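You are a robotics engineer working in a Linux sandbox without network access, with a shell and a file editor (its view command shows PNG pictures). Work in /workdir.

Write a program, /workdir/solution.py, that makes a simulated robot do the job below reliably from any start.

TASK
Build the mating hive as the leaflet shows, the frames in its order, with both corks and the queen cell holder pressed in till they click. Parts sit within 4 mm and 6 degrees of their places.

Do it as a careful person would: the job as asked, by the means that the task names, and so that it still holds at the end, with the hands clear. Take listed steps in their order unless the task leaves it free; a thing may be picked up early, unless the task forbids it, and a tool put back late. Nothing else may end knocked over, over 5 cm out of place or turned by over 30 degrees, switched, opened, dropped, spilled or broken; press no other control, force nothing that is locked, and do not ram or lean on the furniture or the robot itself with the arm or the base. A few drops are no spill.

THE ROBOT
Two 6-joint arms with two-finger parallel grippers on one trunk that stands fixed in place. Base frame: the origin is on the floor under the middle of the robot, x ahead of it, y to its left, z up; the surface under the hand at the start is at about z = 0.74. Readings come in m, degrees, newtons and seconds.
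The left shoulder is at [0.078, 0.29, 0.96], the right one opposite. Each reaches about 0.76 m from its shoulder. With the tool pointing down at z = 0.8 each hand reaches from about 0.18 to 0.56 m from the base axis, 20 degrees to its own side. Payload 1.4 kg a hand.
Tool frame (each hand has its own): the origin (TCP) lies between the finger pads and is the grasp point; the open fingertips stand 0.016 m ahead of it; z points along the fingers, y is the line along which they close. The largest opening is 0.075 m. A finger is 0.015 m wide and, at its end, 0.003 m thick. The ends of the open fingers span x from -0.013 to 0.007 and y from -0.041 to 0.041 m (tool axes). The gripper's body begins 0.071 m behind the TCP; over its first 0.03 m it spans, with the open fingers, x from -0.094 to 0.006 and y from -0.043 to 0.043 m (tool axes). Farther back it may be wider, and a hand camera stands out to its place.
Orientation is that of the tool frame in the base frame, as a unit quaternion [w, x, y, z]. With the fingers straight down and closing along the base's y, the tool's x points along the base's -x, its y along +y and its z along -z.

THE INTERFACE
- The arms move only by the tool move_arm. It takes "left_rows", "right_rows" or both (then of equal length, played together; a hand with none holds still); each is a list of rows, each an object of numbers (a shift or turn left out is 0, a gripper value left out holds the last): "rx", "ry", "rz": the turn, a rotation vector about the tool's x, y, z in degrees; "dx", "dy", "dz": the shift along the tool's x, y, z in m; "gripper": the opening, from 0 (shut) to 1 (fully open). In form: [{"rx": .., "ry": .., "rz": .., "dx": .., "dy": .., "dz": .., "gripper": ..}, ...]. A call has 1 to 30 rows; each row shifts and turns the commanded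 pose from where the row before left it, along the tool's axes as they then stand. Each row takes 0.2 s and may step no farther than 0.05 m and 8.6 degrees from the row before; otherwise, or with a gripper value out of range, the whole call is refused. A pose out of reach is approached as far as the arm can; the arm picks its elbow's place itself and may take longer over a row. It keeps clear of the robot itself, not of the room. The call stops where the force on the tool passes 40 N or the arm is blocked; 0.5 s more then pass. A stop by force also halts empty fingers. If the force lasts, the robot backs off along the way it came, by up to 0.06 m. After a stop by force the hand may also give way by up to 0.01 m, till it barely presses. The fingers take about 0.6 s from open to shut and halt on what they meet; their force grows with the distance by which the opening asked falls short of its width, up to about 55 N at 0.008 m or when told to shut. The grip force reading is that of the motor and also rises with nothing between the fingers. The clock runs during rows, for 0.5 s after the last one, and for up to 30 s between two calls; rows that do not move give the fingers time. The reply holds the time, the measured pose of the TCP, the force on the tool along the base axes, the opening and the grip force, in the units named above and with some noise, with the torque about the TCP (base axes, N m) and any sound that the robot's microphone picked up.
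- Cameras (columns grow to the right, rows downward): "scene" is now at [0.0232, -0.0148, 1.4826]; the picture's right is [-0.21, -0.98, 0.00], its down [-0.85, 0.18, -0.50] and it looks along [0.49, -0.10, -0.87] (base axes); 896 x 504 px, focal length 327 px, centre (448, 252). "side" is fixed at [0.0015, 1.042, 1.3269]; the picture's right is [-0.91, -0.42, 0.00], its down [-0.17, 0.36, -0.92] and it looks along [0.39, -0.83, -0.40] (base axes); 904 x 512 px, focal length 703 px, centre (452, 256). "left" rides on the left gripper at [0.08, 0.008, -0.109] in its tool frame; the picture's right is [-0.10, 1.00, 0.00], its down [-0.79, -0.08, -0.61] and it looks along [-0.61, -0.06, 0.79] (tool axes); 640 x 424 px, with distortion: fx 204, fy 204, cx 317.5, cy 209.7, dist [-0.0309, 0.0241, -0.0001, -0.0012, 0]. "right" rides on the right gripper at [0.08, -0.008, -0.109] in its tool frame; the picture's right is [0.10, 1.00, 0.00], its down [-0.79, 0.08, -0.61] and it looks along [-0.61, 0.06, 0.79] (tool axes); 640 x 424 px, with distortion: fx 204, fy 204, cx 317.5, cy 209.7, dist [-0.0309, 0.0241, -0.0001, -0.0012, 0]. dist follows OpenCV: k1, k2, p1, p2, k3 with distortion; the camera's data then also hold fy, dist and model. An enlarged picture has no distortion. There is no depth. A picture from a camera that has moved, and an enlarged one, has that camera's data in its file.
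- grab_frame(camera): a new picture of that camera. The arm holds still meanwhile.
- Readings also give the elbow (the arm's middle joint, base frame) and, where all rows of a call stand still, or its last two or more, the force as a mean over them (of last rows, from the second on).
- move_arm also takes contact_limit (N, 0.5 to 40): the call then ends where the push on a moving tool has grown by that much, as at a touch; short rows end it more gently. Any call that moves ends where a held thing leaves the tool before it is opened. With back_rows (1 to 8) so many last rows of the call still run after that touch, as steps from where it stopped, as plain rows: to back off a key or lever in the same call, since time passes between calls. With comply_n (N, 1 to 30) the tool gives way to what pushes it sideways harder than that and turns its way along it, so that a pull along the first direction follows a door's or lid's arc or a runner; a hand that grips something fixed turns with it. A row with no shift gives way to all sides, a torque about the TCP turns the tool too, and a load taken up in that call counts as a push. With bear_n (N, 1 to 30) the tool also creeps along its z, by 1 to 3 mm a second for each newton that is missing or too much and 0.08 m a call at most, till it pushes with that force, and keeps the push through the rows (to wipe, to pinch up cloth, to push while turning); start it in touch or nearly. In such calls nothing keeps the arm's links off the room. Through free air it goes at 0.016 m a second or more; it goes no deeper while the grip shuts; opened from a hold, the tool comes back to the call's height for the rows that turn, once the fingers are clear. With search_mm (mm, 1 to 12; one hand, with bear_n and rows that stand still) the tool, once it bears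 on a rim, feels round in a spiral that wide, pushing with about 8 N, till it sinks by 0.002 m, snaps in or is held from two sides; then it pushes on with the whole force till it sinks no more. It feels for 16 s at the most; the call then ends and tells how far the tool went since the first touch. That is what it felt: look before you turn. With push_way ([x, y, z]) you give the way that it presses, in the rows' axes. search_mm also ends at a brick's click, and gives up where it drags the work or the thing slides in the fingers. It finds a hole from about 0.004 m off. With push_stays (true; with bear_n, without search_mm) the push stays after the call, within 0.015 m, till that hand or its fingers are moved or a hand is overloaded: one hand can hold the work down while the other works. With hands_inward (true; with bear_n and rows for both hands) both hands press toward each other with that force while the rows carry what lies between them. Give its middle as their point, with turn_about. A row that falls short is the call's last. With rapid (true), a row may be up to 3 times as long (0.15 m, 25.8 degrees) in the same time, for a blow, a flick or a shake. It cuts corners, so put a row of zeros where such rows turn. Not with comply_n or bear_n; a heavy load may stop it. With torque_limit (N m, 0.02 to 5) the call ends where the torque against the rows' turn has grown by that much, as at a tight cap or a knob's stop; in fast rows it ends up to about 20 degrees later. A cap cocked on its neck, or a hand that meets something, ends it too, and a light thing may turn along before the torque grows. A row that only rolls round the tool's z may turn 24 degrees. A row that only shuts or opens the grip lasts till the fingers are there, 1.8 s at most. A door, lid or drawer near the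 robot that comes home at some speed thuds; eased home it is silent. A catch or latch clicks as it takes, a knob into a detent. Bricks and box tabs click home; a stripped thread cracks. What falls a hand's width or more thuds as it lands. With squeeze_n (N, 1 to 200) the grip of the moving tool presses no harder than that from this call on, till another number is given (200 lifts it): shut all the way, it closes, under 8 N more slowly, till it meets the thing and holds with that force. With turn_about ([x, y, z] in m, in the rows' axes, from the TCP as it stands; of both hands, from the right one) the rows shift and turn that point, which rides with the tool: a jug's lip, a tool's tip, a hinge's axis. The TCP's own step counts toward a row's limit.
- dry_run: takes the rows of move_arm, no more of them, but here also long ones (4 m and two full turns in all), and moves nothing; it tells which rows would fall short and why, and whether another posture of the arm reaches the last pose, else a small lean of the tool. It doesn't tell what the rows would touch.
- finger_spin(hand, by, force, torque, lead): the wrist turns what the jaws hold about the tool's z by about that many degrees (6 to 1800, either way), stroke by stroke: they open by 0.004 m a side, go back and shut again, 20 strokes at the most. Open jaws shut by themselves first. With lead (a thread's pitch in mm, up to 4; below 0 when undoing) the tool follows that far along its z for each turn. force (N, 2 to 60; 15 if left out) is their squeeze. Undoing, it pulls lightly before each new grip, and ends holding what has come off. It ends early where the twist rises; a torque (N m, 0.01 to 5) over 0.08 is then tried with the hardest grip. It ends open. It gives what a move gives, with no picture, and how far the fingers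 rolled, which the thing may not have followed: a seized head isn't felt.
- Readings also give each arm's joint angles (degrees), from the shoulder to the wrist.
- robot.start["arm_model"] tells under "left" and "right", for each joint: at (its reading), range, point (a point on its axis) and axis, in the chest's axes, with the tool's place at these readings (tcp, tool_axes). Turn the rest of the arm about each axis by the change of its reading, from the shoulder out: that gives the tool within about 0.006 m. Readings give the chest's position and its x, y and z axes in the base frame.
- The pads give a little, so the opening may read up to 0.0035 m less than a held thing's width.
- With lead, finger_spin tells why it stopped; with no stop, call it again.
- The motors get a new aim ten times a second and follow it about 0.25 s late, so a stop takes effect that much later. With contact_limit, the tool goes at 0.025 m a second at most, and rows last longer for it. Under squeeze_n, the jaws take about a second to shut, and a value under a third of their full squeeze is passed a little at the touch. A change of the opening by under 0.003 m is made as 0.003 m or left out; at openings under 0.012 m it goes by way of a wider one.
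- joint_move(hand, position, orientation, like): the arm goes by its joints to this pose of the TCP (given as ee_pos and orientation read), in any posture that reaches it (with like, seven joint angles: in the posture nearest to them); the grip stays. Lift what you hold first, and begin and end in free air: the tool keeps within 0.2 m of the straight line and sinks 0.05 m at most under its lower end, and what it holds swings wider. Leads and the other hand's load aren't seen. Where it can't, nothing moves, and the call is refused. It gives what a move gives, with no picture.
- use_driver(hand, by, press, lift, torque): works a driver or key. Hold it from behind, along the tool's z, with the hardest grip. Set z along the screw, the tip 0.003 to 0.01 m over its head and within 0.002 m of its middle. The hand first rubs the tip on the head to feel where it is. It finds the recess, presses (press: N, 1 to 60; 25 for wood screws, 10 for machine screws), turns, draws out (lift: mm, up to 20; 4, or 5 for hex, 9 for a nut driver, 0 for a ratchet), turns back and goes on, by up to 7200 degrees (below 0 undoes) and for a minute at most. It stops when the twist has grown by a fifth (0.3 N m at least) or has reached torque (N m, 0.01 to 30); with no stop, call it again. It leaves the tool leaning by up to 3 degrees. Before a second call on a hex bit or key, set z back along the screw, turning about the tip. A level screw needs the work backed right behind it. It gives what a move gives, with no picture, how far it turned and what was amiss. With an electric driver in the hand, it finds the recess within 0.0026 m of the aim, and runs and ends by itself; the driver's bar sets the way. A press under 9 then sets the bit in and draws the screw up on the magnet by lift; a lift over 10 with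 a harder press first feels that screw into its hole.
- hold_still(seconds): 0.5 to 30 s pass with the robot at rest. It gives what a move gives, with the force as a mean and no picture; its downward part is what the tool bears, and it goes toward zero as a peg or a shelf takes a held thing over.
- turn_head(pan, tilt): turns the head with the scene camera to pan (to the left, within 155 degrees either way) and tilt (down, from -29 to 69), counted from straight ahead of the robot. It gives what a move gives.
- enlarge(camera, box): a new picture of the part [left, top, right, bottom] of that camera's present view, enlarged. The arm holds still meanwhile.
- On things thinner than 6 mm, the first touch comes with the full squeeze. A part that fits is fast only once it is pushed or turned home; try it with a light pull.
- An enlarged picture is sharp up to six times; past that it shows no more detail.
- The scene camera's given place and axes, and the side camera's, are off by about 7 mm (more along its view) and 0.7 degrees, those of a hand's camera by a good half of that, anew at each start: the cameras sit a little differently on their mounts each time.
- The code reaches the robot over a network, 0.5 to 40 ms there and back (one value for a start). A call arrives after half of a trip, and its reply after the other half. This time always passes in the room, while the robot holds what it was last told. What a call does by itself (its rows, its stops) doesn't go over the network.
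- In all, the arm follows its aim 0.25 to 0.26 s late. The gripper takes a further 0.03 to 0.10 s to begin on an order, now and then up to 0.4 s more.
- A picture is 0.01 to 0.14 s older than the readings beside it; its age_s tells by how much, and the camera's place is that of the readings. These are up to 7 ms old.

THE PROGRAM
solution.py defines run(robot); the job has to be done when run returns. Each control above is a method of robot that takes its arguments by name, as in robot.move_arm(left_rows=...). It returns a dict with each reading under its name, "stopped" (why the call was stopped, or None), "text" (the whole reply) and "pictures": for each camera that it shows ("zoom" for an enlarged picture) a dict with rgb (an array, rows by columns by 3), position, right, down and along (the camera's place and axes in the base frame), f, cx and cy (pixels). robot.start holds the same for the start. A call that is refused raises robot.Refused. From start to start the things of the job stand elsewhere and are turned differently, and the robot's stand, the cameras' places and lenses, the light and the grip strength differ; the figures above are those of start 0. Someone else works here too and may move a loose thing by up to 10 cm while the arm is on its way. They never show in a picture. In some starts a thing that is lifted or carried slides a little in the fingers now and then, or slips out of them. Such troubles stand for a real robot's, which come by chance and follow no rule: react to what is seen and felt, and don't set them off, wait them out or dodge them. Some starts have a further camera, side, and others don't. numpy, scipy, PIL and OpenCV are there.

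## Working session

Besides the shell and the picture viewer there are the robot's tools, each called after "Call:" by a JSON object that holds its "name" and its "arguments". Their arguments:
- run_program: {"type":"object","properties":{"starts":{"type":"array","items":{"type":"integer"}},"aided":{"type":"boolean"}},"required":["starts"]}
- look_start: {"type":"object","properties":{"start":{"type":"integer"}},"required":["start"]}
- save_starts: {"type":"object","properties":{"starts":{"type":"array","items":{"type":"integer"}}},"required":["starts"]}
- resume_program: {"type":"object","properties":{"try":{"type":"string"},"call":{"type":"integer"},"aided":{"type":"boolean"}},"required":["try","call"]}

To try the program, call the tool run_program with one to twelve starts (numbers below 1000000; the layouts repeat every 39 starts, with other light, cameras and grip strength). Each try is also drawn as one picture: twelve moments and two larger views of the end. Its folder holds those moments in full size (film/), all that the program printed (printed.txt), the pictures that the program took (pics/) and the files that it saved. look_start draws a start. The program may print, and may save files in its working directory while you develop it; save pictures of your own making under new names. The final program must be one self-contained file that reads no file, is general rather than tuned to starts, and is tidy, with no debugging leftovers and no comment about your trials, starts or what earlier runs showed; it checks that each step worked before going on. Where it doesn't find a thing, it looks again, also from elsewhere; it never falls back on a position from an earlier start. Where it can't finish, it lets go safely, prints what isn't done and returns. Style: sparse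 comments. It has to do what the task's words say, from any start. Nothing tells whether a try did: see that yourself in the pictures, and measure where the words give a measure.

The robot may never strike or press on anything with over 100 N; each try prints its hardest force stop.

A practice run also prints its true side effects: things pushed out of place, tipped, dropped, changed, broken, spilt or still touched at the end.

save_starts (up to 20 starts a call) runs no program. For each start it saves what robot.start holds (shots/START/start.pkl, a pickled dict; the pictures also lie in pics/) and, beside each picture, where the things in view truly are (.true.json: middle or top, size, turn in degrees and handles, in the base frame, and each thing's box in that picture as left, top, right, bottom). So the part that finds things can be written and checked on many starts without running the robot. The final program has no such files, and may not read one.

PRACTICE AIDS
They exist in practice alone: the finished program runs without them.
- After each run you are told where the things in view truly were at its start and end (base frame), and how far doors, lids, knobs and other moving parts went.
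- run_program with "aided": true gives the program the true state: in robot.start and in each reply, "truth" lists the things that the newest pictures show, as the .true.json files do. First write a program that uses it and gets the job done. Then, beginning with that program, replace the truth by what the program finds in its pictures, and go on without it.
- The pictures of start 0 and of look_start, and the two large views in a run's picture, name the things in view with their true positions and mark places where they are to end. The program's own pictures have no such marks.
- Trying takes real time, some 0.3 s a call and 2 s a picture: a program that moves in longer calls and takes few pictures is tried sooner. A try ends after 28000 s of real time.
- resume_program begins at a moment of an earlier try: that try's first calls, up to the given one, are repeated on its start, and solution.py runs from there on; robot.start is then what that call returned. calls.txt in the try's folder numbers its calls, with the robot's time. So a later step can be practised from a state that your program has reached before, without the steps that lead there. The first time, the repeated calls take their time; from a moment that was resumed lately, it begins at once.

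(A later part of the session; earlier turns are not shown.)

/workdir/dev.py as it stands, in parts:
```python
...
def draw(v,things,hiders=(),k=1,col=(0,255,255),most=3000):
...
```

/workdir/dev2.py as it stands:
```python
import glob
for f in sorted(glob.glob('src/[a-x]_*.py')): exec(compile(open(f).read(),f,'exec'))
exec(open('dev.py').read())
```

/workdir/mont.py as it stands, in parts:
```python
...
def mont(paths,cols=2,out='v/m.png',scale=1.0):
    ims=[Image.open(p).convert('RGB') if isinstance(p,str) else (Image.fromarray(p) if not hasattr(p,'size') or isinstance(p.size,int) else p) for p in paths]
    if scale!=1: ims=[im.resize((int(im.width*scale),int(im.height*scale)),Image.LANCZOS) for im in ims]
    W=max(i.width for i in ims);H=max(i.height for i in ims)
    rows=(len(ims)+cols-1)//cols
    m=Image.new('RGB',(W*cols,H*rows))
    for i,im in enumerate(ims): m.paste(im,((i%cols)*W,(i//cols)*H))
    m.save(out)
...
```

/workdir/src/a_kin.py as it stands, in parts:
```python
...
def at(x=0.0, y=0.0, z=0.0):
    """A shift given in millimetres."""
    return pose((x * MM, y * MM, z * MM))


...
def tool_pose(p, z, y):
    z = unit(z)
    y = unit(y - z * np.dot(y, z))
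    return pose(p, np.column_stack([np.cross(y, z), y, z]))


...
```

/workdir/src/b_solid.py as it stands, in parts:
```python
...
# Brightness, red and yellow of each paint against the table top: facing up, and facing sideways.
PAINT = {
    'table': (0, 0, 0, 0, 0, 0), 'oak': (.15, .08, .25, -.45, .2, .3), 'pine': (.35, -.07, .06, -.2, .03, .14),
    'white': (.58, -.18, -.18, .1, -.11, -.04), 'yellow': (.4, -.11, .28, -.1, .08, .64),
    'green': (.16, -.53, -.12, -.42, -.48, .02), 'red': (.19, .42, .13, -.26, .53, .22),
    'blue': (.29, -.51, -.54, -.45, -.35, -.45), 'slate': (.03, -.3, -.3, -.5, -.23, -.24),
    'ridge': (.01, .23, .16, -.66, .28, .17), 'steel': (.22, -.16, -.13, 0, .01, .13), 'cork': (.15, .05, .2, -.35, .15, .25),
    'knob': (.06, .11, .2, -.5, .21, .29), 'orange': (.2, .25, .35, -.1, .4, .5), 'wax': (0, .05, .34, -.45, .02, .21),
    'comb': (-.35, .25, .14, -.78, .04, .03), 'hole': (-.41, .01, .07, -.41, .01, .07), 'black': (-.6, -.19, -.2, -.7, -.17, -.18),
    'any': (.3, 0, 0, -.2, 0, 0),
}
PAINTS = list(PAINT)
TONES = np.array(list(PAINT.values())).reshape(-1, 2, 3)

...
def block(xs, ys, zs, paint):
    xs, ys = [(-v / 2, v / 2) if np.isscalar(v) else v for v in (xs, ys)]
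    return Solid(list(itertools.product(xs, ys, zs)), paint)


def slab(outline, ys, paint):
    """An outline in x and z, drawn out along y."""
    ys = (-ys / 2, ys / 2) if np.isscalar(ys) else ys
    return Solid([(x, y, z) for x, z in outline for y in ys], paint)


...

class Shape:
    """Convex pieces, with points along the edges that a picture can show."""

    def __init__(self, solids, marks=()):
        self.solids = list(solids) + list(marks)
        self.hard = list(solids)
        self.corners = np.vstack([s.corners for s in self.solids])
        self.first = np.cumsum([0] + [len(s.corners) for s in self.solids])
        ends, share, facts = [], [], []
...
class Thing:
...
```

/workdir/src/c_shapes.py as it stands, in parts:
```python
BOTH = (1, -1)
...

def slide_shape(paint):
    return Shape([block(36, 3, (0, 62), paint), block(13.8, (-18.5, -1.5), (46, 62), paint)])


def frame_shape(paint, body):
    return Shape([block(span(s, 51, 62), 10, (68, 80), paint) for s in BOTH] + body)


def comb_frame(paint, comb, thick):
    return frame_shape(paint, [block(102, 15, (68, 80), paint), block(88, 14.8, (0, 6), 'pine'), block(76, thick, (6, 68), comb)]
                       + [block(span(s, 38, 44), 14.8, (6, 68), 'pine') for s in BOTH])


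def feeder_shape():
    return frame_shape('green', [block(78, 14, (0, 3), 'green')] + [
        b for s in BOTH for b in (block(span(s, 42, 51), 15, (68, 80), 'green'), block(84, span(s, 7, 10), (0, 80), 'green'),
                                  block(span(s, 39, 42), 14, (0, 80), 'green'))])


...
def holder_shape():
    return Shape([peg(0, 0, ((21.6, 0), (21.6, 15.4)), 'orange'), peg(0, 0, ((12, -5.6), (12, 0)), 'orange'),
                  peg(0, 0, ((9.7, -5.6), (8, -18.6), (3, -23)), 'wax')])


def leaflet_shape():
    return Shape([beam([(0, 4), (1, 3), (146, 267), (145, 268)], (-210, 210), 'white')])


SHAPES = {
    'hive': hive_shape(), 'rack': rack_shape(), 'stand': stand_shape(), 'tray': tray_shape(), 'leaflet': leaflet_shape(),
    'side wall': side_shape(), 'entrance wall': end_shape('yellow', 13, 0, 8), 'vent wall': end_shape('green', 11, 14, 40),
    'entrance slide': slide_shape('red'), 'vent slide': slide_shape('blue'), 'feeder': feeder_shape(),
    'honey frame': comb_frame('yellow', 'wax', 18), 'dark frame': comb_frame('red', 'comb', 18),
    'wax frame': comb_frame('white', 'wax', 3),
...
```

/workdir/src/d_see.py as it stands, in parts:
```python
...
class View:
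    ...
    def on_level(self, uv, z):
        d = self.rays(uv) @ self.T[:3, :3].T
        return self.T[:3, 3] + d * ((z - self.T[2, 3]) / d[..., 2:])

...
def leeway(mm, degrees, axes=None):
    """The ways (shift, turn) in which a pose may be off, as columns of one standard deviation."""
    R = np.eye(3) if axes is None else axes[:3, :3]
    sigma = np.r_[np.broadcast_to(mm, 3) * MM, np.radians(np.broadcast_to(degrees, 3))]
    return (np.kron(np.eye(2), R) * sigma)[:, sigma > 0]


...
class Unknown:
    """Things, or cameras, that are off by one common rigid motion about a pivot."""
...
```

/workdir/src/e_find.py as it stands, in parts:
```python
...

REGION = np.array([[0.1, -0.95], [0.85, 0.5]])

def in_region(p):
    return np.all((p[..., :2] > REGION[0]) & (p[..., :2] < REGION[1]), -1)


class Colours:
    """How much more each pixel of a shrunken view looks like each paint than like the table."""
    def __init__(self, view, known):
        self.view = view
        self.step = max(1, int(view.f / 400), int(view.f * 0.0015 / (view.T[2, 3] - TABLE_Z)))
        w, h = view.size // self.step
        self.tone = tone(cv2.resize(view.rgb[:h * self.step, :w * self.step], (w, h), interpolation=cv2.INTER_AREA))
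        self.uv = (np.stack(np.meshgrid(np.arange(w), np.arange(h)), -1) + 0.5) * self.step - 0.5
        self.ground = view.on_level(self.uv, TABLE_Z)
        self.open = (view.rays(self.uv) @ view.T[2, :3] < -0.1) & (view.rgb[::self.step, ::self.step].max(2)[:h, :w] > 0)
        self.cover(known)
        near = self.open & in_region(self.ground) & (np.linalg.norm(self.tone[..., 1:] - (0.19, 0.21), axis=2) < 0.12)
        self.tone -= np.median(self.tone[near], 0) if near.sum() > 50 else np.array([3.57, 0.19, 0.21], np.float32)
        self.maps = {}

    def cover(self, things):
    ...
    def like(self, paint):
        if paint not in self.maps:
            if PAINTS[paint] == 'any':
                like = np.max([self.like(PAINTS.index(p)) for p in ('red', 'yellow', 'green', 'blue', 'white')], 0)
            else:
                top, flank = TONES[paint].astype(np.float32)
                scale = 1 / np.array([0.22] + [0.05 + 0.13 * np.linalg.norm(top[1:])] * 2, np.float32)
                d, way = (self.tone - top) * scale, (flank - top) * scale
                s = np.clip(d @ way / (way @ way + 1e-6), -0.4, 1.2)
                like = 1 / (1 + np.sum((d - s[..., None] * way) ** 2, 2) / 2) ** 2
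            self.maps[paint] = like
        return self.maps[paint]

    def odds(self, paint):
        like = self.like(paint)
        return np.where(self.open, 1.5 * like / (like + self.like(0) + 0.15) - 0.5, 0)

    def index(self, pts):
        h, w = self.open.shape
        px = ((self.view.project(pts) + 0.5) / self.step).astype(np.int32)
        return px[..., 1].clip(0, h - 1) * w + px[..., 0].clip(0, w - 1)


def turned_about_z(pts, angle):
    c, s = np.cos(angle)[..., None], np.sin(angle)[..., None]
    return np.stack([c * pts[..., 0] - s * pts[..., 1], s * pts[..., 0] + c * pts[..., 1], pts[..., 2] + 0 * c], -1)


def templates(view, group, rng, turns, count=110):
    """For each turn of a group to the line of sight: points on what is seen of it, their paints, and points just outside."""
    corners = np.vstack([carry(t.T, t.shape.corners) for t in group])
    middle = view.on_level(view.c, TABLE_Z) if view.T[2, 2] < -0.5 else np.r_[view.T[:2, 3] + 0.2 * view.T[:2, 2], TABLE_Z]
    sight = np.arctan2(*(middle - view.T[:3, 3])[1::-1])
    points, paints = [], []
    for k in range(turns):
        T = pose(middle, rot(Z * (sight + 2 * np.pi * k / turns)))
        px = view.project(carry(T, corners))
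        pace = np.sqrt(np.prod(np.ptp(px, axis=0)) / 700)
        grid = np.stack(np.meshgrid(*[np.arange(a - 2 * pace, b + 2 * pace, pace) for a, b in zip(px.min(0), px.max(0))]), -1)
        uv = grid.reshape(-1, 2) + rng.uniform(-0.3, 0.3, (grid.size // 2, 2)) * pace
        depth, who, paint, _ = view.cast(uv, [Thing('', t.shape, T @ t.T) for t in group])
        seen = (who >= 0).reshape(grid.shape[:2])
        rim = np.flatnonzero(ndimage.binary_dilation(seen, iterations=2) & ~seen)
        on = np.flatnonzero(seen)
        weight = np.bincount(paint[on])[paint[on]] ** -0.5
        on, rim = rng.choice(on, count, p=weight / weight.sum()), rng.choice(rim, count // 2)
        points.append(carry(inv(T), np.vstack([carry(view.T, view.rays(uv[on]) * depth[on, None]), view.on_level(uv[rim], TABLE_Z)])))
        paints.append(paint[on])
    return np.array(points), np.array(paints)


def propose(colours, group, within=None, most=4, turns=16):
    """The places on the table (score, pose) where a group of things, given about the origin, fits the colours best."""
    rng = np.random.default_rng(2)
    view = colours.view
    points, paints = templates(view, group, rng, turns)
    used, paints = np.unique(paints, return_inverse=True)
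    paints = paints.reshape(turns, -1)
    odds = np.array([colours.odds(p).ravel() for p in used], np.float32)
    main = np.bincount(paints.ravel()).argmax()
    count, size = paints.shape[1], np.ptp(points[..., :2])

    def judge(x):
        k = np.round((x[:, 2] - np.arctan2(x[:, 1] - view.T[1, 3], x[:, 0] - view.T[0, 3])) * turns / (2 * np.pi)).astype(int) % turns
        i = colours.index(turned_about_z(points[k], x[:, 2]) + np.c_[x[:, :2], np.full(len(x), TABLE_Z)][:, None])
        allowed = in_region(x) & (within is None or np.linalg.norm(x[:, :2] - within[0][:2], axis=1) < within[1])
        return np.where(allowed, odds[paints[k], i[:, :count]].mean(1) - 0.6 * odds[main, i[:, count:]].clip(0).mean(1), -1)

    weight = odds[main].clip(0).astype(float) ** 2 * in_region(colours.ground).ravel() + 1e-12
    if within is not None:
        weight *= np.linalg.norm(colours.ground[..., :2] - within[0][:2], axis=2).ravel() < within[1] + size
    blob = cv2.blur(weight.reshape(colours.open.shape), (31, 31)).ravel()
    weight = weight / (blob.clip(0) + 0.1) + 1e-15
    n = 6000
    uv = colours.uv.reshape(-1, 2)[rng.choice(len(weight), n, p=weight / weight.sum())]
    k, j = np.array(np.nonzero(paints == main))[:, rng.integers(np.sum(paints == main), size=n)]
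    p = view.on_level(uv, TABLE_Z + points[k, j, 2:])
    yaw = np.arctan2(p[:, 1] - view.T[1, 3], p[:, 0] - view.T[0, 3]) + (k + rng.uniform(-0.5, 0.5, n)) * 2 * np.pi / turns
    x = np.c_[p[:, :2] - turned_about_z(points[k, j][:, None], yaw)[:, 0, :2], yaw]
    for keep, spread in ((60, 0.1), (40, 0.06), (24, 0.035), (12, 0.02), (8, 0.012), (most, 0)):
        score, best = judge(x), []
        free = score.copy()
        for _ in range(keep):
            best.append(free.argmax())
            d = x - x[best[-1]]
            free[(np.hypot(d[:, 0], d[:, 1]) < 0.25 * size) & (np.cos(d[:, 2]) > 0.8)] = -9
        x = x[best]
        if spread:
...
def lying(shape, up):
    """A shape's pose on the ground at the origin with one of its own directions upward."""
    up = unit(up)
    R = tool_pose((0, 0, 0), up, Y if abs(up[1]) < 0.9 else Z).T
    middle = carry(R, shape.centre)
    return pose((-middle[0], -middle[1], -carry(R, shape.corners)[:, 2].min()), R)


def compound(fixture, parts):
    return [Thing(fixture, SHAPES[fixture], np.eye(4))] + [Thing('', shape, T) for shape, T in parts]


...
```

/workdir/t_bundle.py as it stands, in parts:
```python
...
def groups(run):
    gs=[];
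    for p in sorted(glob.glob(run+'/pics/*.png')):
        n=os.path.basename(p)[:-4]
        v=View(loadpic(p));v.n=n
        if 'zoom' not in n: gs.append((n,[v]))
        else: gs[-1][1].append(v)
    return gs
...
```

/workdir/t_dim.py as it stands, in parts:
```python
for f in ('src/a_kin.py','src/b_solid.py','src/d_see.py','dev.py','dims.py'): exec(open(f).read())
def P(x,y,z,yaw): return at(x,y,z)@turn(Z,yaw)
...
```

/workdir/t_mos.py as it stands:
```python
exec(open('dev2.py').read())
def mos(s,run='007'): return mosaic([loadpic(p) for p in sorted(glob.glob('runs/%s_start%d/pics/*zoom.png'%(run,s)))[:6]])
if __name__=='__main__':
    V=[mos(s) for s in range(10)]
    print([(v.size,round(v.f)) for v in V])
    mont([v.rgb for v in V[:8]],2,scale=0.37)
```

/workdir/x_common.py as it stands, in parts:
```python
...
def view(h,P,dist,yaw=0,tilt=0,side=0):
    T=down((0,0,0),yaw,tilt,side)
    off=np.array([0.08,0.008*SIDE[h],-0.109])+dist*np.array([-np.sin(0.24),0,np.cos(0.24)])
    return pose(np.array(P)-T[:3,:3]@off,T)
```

View /workdir/v/m.png

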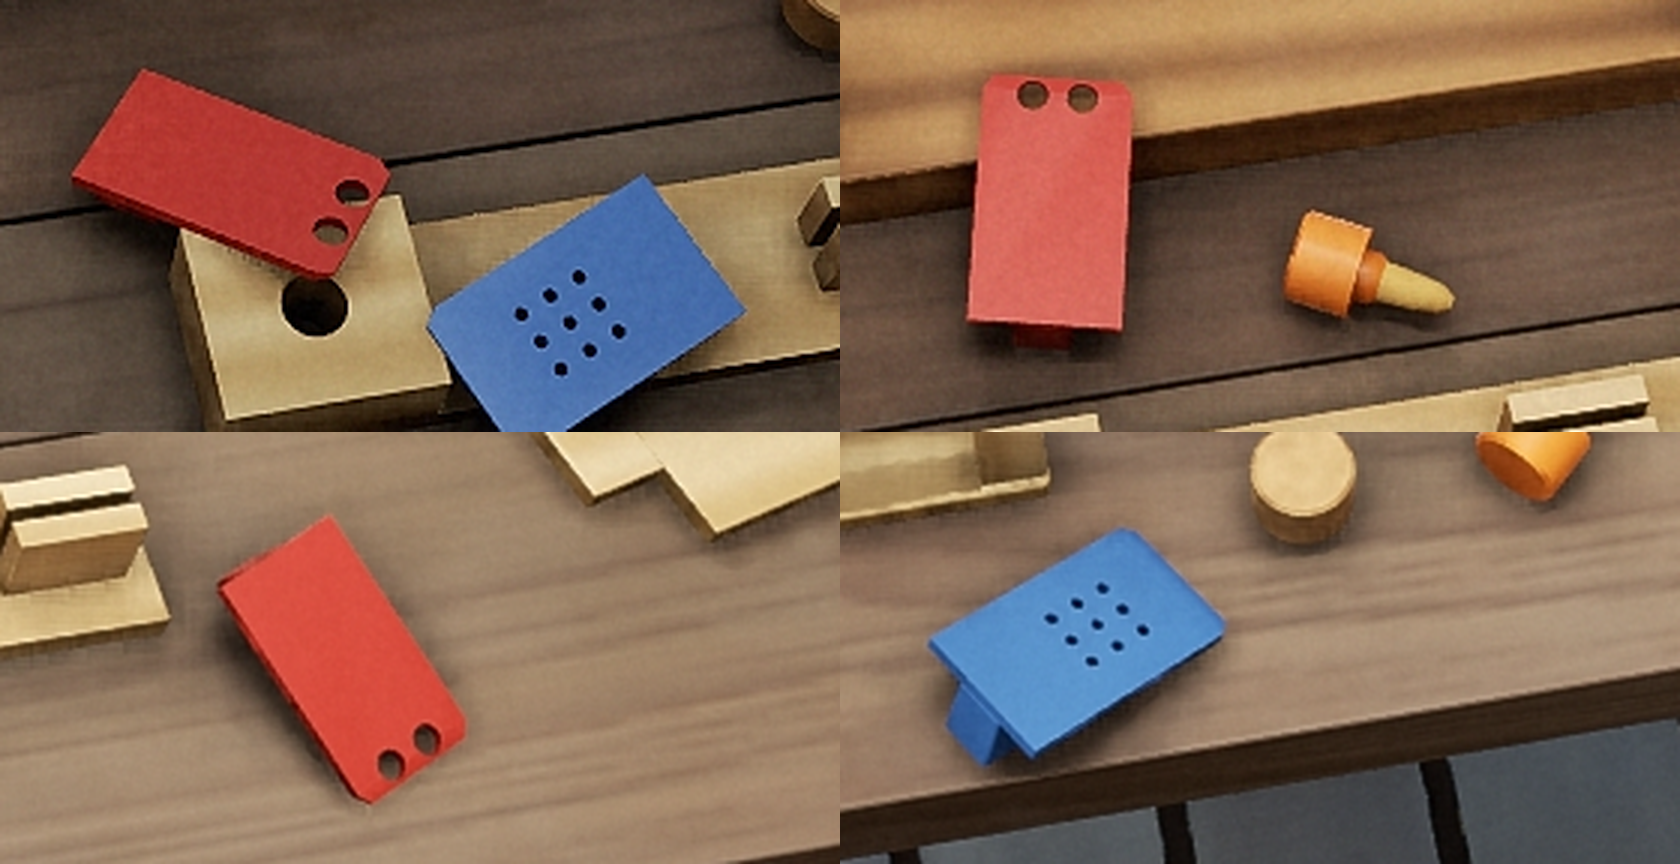

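```bash
cd /workdir && python3 - <<'E'
s=open('src/b_solid.py').read()
a=s.index('PAINT = {');b=s.index('PAINTS =')
s=s[:a]+'''PAINT = {
    'table': (0, 0, 0, 0, 0, 0), 'oak': (.19, .07, .18, -.46, .21, .29), 'pine': (.36, -.07, .06, -.25, .06, .17),
    'white': (.58, -.18, -.18, .1, -.11, -.04), 'paper': (.45, -.15, -.14, .15, -.13, -.08),
    'yellow': (.38, -.1, .3, -.12, .08, .63), 'green': (.16, -.53, -.12, -.42, -.48, .02),
    'red': (.19, .42, .13, -.26, .53, .22), 'scarlet': (.15, .52, .15, -.3, .85, .38),
    'blue': (.25, -.51, -.55, -.45, -.45, -.56), 'slate': (.03, -.3, -.3, -.5, -.23, -.24),
    'ridge': (.01, .23, .16, -.66, .28, .17), 'steel': (.22, -.16, -.13, 0, .01, .13), 'cork': (.3, 0, .15, -.4, .14, .23),
    'knob': (.06, .11, .2, -.5, .21, .29), 'orange': (.28, .12, .36, -.25, .42, .52), 'cell': (.36, -.05, .22, 0, .06, .3),
    'wax': (0, .05, .34, -.45, .02, .21), 'comb': (-.35, .25, .14, -.78, .04, .03), 'hole': (-.43, .03, .08, -.43, .03, .08),
    'black': (-.6, -.19, -.2, -.7, -.17, -.18), 'any': (.3, 0, 0, -.2, 0, 0),
}
'''+s[b:]
s=s.replace('''class Shape:''','''def bore(x, z, across, thick):
    """A hole through a plate that stands along x and z."""
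    t = np.arange(12) * np.pi / 6
    return slab(np.c_[x + across / 2 * np.cos(t), z + across / 2 * np.sin(t)], thick + 0.1, 'hole')


class Shape:''')
open('src/b_solid.py','w').write(s)
s=open('src/c_shapes.py').read()
s=s.replace('''def slide_shape(paint):
    return Shape([block(36, 3, (0, 62), paint), block(13.8, (-18.5, -1.5), (46, 62), paint)])''','''def slide_shape(paint, holes):
    plate = slab([(s * x, z) for x, z in ((16, 0), (18, 2), (18, 62)) for s in BOTH], 3, paint)
    return Shape([plate, block(13.8, (-18.5, -1.5), (46, 62), paint)], [bore(*hole, 3) for hole in holes])''')
s=s.replace("""    'entrance slide': slide_shape('red'), 'vent slide': slide_shape('blue'), 'feeder': feeder_shape(),""","""    'entrance slide': slide_shape('scarlet', [(-6, 5, 7), (6, 5, 7)]), 'feeder': feeder_shape(),
    'vent slide': slide_shape('blue', itertools.product((-7, 0, 7), (20, 27, 34), [3])),""")
s=s.replace("(3, -23)), 'wax')","(3, -23)), 'cell')").replace("(-210, 210), 'white')","(-210, 210), 'paper')")
open('src/c_shapes.py','w').write(s)

s=open('src/e_find.py').read()
s=s.replace("[0.05 + 0.13 * np.linalg.norm(top[1:])] * 2","[0.05 + 0.14 * np.linalg.norm(top[1:] + flank[1:]) / 2] * 2")
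s=s.replace("    points, paints = [], []\n","    points, paints, areas = [], [], []\n")
s=s.replace("        paints.append(paint[on])\n    return np.array(points), np.array(paints)","        paints.append(paint[on])\n        areas.append(seen.sum() * pace ** 2)\n    return np.array(points), np.array(paints), np.array(areas) / max(areas)")
s=s.replace("points, paints = templates(","points, paints, areas = templates(")
s=s.replace("return np.where(allowed, odds[paints[k], i[:, :count]].mean(1) - 0.6 * odds[main, i[:, count:]].clip(0).mean(1), -1)","score = odds[paints[k], i[:, :count]].mean(1) - 0.6 * odds[main, i[:, count:]].clip(0).mean(1)\n        return np.where(allowed, score * areas[k] ** 0.3, -1)")
s=s.replace("        return np.where(self.open, 1.5","        return np.where(self.open, 1.5")
a=s.index('def compound')
s=s[:a]+'''def merit_of(shares):
    shares = np.array(list(shares.values()))
    return shares[:, 0] @ shares[:, 1] / (shares[:, 1].sum() + 8)


def sight_axes(view, p):
    return tool_pose(p, p - view.T[:3, 3], view.T[:3, 1])


def find(colours, groups, hiders, within=None, lean=0.0, turns=16):
    """Where one of some groups is in the view, fitted to its edges: (merit, things), the best first."""
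    guesses = sorted(((s, k, T) for k, g in enumerate(groups) for s, T in propose(colours, g, within, turns=turns)), key=lambda g: -g[0])
    found = []
    for score, k, T in guesses[:3 + 2 * len(groups)]:
        if score < max(0.08, 0.5 * guesses[0][0]):
            break
        things = [Thing(t.name, t.shape, T @ t.T) for t in groups[k]]
        centre, slack = things[0].centre, max(3.0, 70 * things[0].shape.radius)
        ways = np.hstack([leeway((slack, slack, 4 + lean / 3), 0, sight_axes(colours.view, centre)), leeway(0, (lean, lean, 4))])
        shares = fit([colours.view], things, hiders, [Unknown(things, centre, ways)], 150)
        found.append((merit_of(shares) + 0.5 * score, things))
    return sorted(found, key=lambda f: -f[0])
'''
open('src/e_find.py','w').write(s)
E
cat > t_find.py <<'E'
exec(open('t_col.py').read().split('\nif __name__')[0])
BAR=comb_frame('any','hole',12)
RACK_SLOTS=[at(0,36*k-126,12) for k in range(8)]
def compound(fixture, parts):
    return [Thing(fixture, SHAPES[fixture], np.eye(4))] + [Thing('', shape, T) for shape, T in parts]
def one(n,*ups): return [[Thing(n,SHAPES[n],lying(SHAPES[n],u) if u is not None else np.eye(4))] for u in ups or [None]]
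ims=[]
SL=((0,1,.4),(0,1,-.1),(0,-1,0),(1,0,-0.0),(-1,0,0),(.8,.6,.2),(-.8,.6,.2))
for s in map(int,sys.argv[1:]):
    v=mos(s);t0=time.time();c=Colours(v,[]);known=[];line='%d: '%s
    G=[('roof',one('roof')),('crown',one('crown board')),
      ('stand',[compound('stand',[(SHAPES['side wall'],at(0,50,8)),(SHAPES['side wall'],at(0,98,8)),(SHAPES['entrance wall'],at(62,0,8)),(SHAPES['vent wall'],at(-62,0,8))])]),
      ('rack',[compound('rack',[(BAR,T) for T in RACK_SLOTS])]),('hive',one('hive')),('leaflet',one('leaflet')),
      ('es',one('entrance slide',*SL)),('vs',one('vent slide',*SL)),('tray',one('tray')),('holder',one('holder',(1,0,-0.25),(0,0,-1))),('cork',one('cork')),('cork',one('cork'))]
    for n,g in G:
        r=find(c,g,known,lean={'es':10,'vs':10,'holder':4}.get(n,0.5))
        if r:
            known+=r[0][1];c.cover(r[0][1]);line+='%s %.2f '%(n,r[0][0])
            if n in('es','vs'):
                tr=[t for t in json.load(open('shots/%d/pics/000_scene.true.json'%s))['things'] if t['name']==r[0][1][0].name][0]
                T=r[0][1][0].T;line+='[%.0f/%d z%.0f/%.0f] '%(np.degrees(np.arccos(T[2,2])),tr['tilt'],r[0][1][0].centre[2]*1e3,tr['centre'][2]*1e3)
        else: line+=n+' NONE '
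    print(line,'%.0fs'%(time.time()-t0),flush=True)
    ims.append(draw(v,known,most=500)[:,900:2000])
mont(ims,3,scale=0.55)
E
python3 t_find.py 0 1 2 3 4 5 6 7 8 9
```

```text
0: roof 0.99 crown 1.13 stand 1.16 rack 0.80 hive 1.12 leaflet 0.93 es 1.06 [67/68 z743/744] vs 0.90 [67/68 z740/744] tray 1.15 holder 1.01 cork 1.04 cork 1.03  5s
1: roof 1.22 crown 1.03 stand 0.92 rack 0.72 hive 1.12 leaflet 1.16 es 1.02 [68/68 z748/744] vs 0.81 [79/90 z755/751] tray 1.12 holder 0.54 cork 1.03 cork 0.43  5s
2: roof 1.24 crown 1.17 stand 1.12 rack 0.71 hive 1.16 leaflet 0.54 es 1.10 [68/68 z740/744] vs 0.90 [67/68 z743/744] tray 1.18 holder 0.91 cork 0.93 cork 0.59  5s
3: roof 0.91 crown 1.15 stand 1.15 rack 0.74 hive 1.11 leaflet 0.47 es 1.08 [67/68 z751/744] vs 1.13 [69/68 z750/744] tray 1.17 holder 0.53 cork 1.02 cork 1.01  5s
4: roof 1.10 crown 0.89 stand 1.02 rack 0.72 hive 1.09 leaflet 0.38 es 0.93 [99/101 z754/758] vs 1.12 [90/90 z756/759] tray 1.00 holder 0.79 cork 1.04 cork 1.04  5s
5: roof 1.08 crown 1.16 stand 1.16 rack 0.69 hive 1.13 leaflet 0.57 es 0.94 [68/68 z745/744] vs 0.84 [67/68 z747/744] tray 1.20 holder 0.90 cork 1.08 cork 0.96  5s
6: roof 0.88 crown 1.12 stand 1.10 rack 0.85 hive 0.87 leaflet 0.71 es 0.93 [66/68 z742/744] vs 0.78 [65/68 z743/744] tray 1.06 holder 1.00 cork 1.10 cork 1.06  5s
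7: roof 1.06 crown 1.17 stand 1.17 rack 0.69 hive 1.09 leaflet 0.62 es 0.78 [97/98 z751/755] vs 0.88 [66/68 z743/744] tray 1.19 holder 0.98 cork 1.24 cork 1.05  5s
8: roof 1.03 crown 1.18 stand 1.17 rack 0.29 hive 1.16 leaflet 0.53 es 1.09 [68/68 z737/744] vs 1.12 [69/68 z742/744] tray 1.20 holder 0.88 cork 0.95 cork 1.00  5s
9: roof 0.89 crown 1.00 stand 0.97 rack 0.65 hive 0.86 leaflet 0.42 es 0.96 [68/68 z752/744] vs 0.96 [69/68 z747/744] tray 0.99 holder 1.13 cork 1.01 cork 1.02  5s
```

View /workdir/v/m.png

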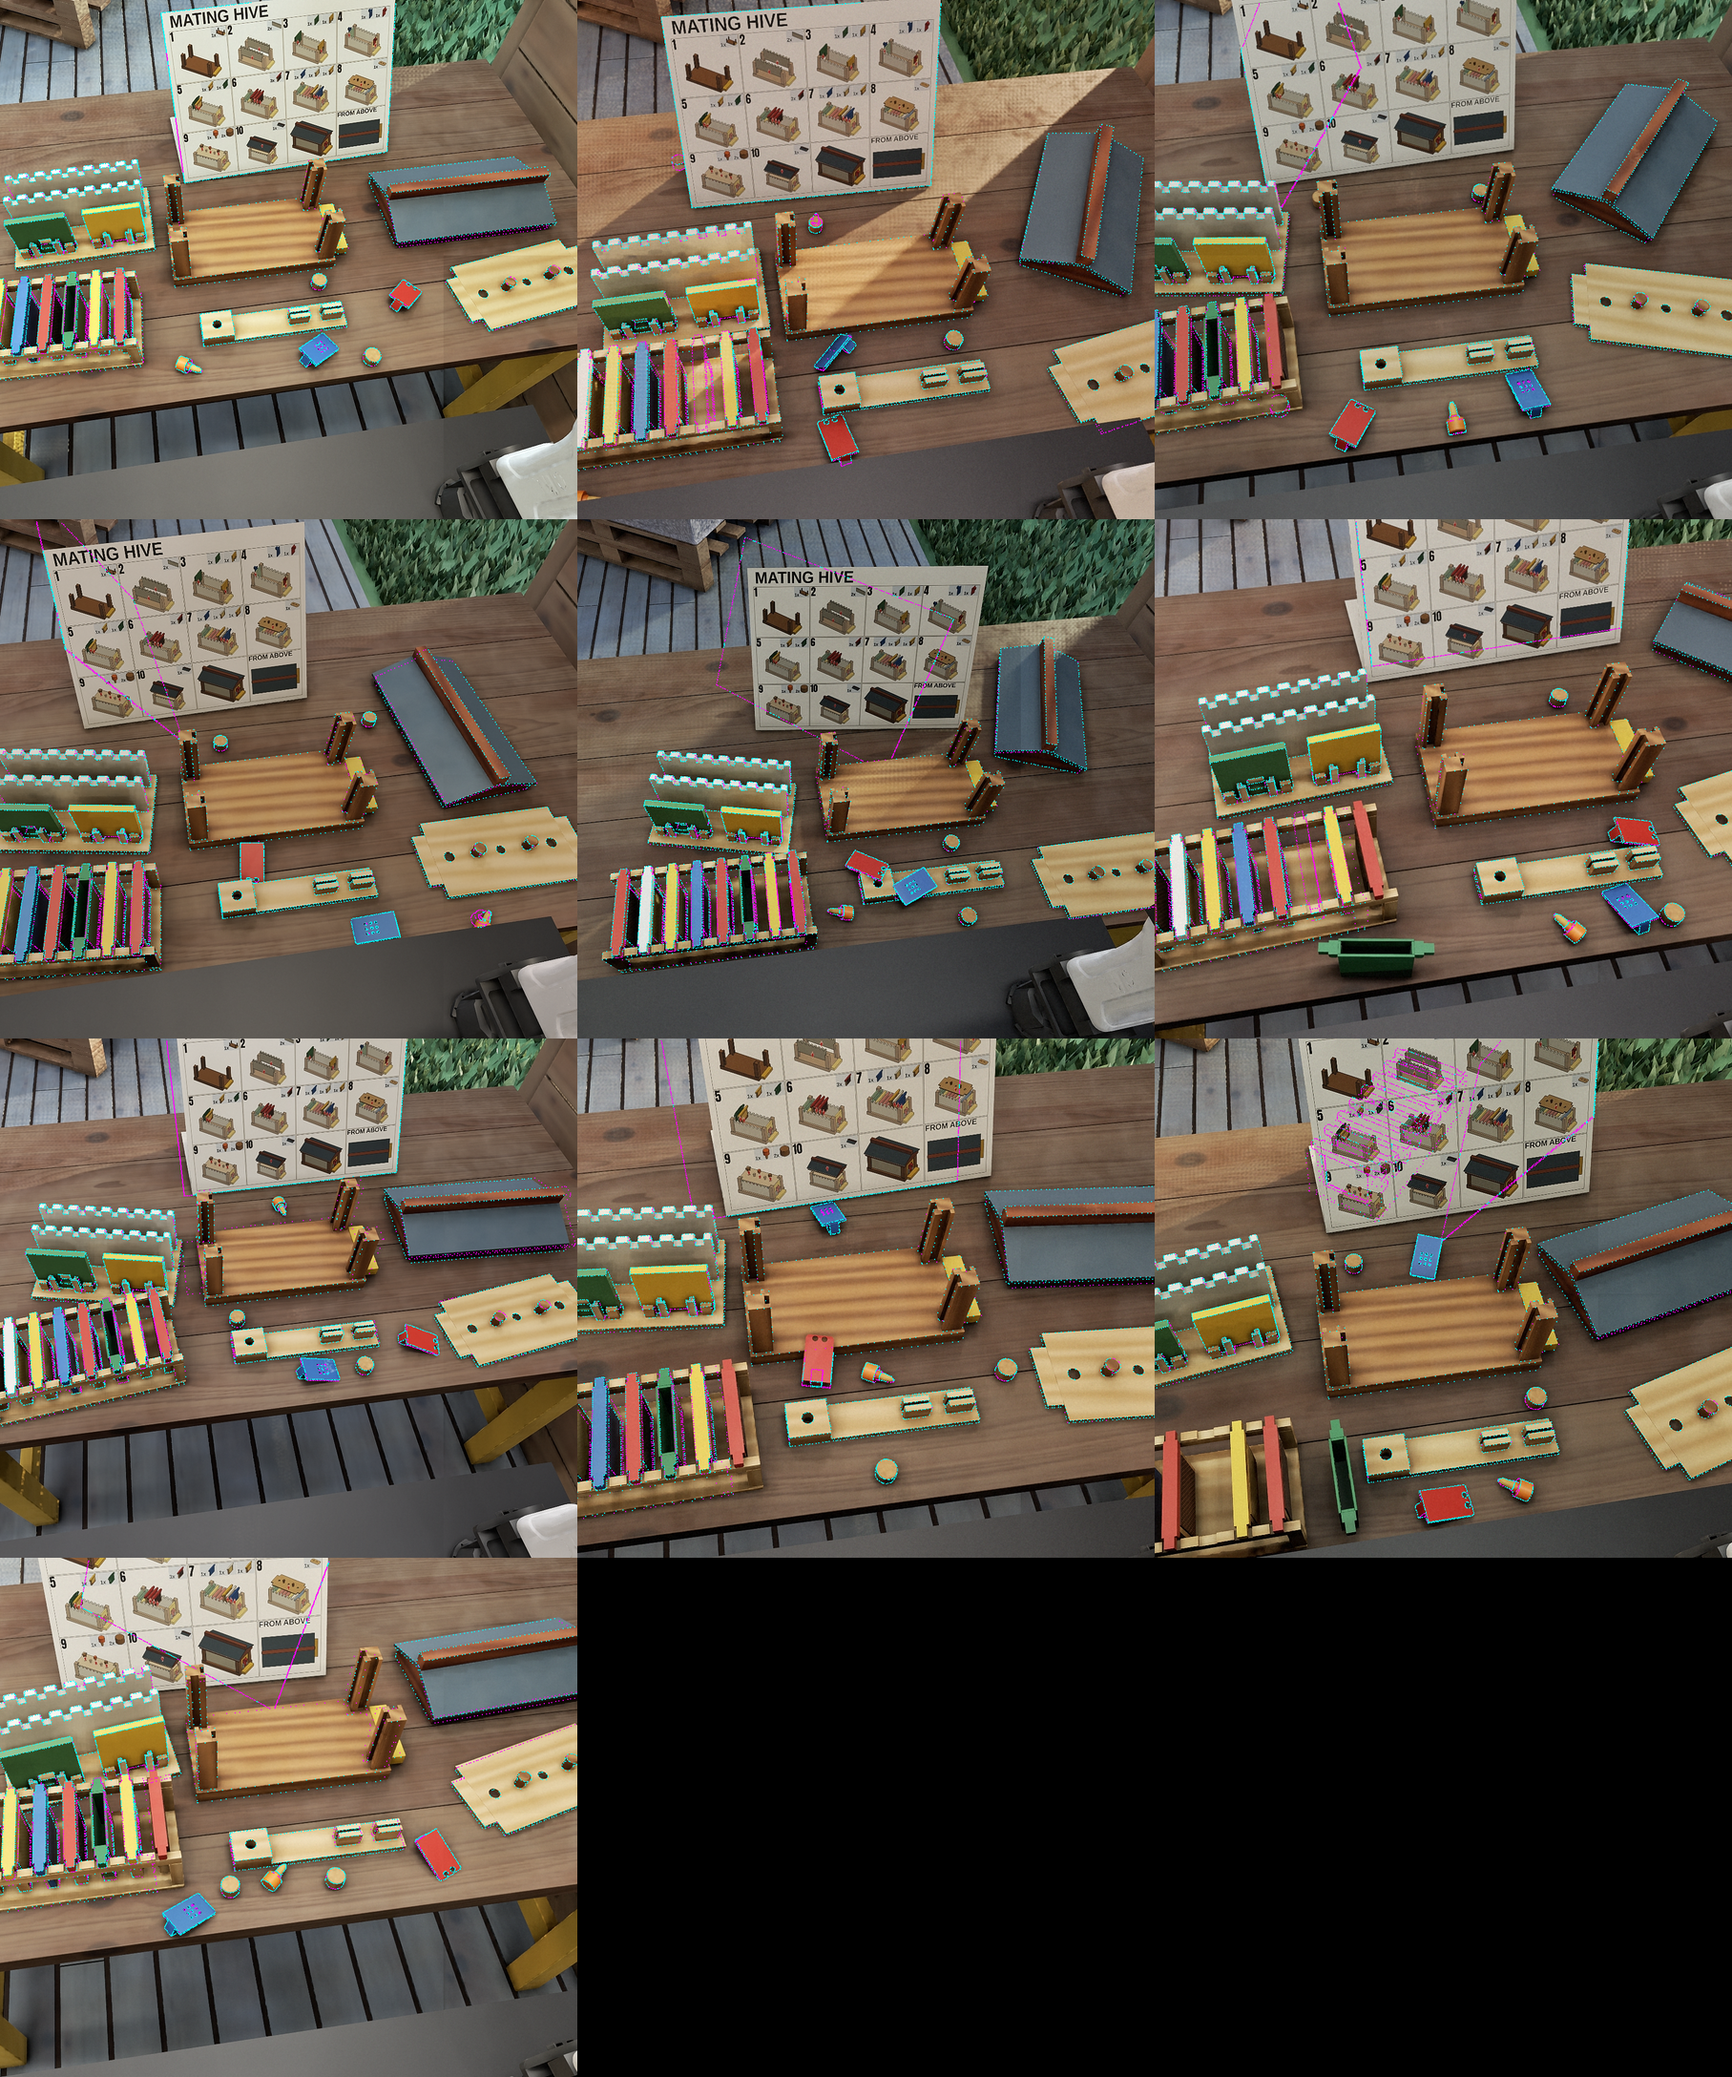

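```bash
cd /workdir && python3 - <<'E'
s=open('src/e_find.py').read()
s=s.replace("REGION = np.array([[0.1, -0.95], [0.85, 0.5]])","REGION = np.array([[0.1, -0.95], [0.95, 0.5]])")
s=s.replace("        self.cover(known)\n","        self.open[[0, -1]] = self.open[:, [0, -1]] = False\n        self.cover(known)\n")
s=s.replace("('red', 'yellow', 'green', 'blue', 'white')","('red', 'yellow', 'green', 'blue')")
a=s.index("    weight = odds[main].clip(0)");b=s.index("    for keep, spread in")
s=s[:a]+'''    def seeds(paint, n):
        weight = odds[paint].clip(0).astype(float) ** 2 * in_region(colours.ground).ravel()
        if within is not None:
            weight *= np.linalg.norm(colours.ground[..., :2] - within[0][:2], axis=2).ravel() < within[1] + size
        weight = weight / (cv2.blur(weight.reshape(colours.open.shape), (31, 31)).ravel().clip(0) + 0.1) + 1e-12
        uv = colours.uv.reshape(-1, 2)[rng.choice(len(weight), n, p=weight / weight.sum())]
        k, j = np.array(np.nonzero(paints == paint))[:, rng.integers(np.sum(paints == paint), size=n)]
        p = view.on_level(uv, TABLE_Z + points[k, j, 2:])
        yaw = np.arctan2(p[:, 1] - view.T[1, 3], p[:, 0] - view.T[0, 3]) + (k + rng.uniform(-0.5, 0.5, n)) * 2 * np.pi / turns
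        return np.c_[p[:, :2] - turned_about_z(points[k, j][:, None], yaw)[:, 0, :2], yaw]

    x = np.vstack([seeds(paint, int(7000 * n / paints.size)) for paint, n in enumerate(np.bincount(paints.ravel())) if n > 0.15 * paints.size])
'''+s[b:]
s=s.replace("guesses[:3 + 2 * len(groups)]","guesses[:1 + 3 * len(groups)]")
open('src/e_find.py','w').write(s)
s=open('t_find.py').read()
s=s.replace("comb_frame('any','hole',12)","frame_shape('any',[block(102,15,(68,80),'any'),block(88,14,(0,68),'comb')])")
s=s.replace("mont(ims,3,scale=0.55)","pickle.dump(KV,open('kv.pkl','wb'))").replace("ims=[]","KV={}").replace("    ims.append(draw(v,known,most=500)[:,900:2000])","    KV[s]=[t.T for t in known if t.name=='vent slide']")
open('t_find.py','w').write(s)
E
python3 t_find.py 0 1 2 3 4 5 6 7 8 9; cat > t_hole.py <<'E'
exec(open('t_mos.py').read().split('if __name__')[0])
KV=pickle.load(open('kv.pkl','rb'));V={s:mos(s) for s in (2,3,4,5,8,9)}
for zc in (23,24,25,26,27):
  out=[]
  for px,pz in ((6,6),(7,6),(7,7),(7,8),(8,8)):
    sh=slide_shape('blue', itertools.product((-px, 0, px), (zc-pz,zc,zc+pz), [3]));m=[]
    for s,v in V.items():
        t=Thing('',sh,KV[s][0]);m.append(merit_of(fit([v],[t],[],[Unknown([t],t.centre,leeway(1.5,2))])))
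    out.append(np.mean(m))
  print(zc,np.array(out))
E
python3 t_hole.py
```

```text
0: roof 0.98 crown 1.13 stand 1.17 rack 0.71 hive 1.12 leaflet 0.37 es 1.05 [67/68 z743/744] vs 0.89 [67/68 z740/744] tray 1.12 holder 0.97 cork 1.06 cork 1.04  6s
1: roof 1.22 crown 1.04 stand 0.92 rack 0.78 hive 1.12 leaflet 0.60 es 1.02 [68/68 z748/744] vs 0.94 [88/90 z757/751] tray 1.13 holder 0.56 cork 1.05 cork 0.62  6s
2: roof 1.25 crown 1.16 stand 1.13 rack 0.86 hive 1.15 leaflet 0.35 es 1.09 [68/68 z740/744] vs 0.91 [67/68 z743/744] tray 1.17 holder 0.90 cork 0.62 cork 0.13  5s
3: roof 0.93 crown 1.13 stand 1.14 rack 0.86 hive 1.15 leaflet 0.38 es 1.06 [68/68 z751/744] vs 1.13 [69/68 z750/744] tray 1.13 holder 0.51 cork 0.95 cork 1.00  6s
4: roof 1.10 crown 0.92 stand 1.04 rack 0.74 hive 1.08 leaflet 0.58 es 0.94 [99/101 z753/758] vs 1.13 [90/90 z756/759] tray 1.00 holder 0.77 cork 1.02 cork 1.04  5s
5: roof 1.07 crown 1.16 stand 1.18 rack 0.78 hive 1.13 leaflet 0.74 es 0.95 [68/68 z745/744] vs 0.86 [67/68 z745/744] tray 1.18 holder 1.10 cork 1.08 cork 0.95  4s
6: roof 0.88 crown 1.16 stand 1.11 rack 0.84 hive 0.85 leaflet 0.75 es 0.93 [66/68 z741/744] vs 0.80 [65/68 z742/744] tray 1.02 holder 0.93 cork 1.08 cork 1.07  5s
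7: roof 1.07 crown 1.16 stand 0.61 rack 0.84 hive 1.11 leaflet 0.72 es 1.00 [97/98 z750/755] vs 0.89 [66/68 z743/744] tray 1.19 holder 0.97 cork 1.22 cork 1.06  5s
8: roof 1.07 crown 1.14 stand 1.19 rack 0.77 hive 1.18 leaflet 0.85 es 1.10 [68/68 z737/744] vs 1.11 [70/68 z742/744] tray 1.20 holder 0.97 cork 0.97 cork 1.02  4s
9: roof 0.91 crown 1.05 stand 0.98 rack 0.77 hive 0.86 leaflet 0.85 es 0.96 [69/68 z753/744] vs 0.96 [69/68 z748/744] tray 1.12 holder 1.14 cork 1.03 cork 1.04  5s
23 [0.7  0.71 0.69 0.68 0.68]
24 [0.72 0.73 0.7  0.7  0.68]
25 [0.74 0.74 0.75 0.73 0.72]
26 [0.75 0.77 0.8  0.84 0.81]
27 [0.75 0.74 0.82 0.84 0.83]
```

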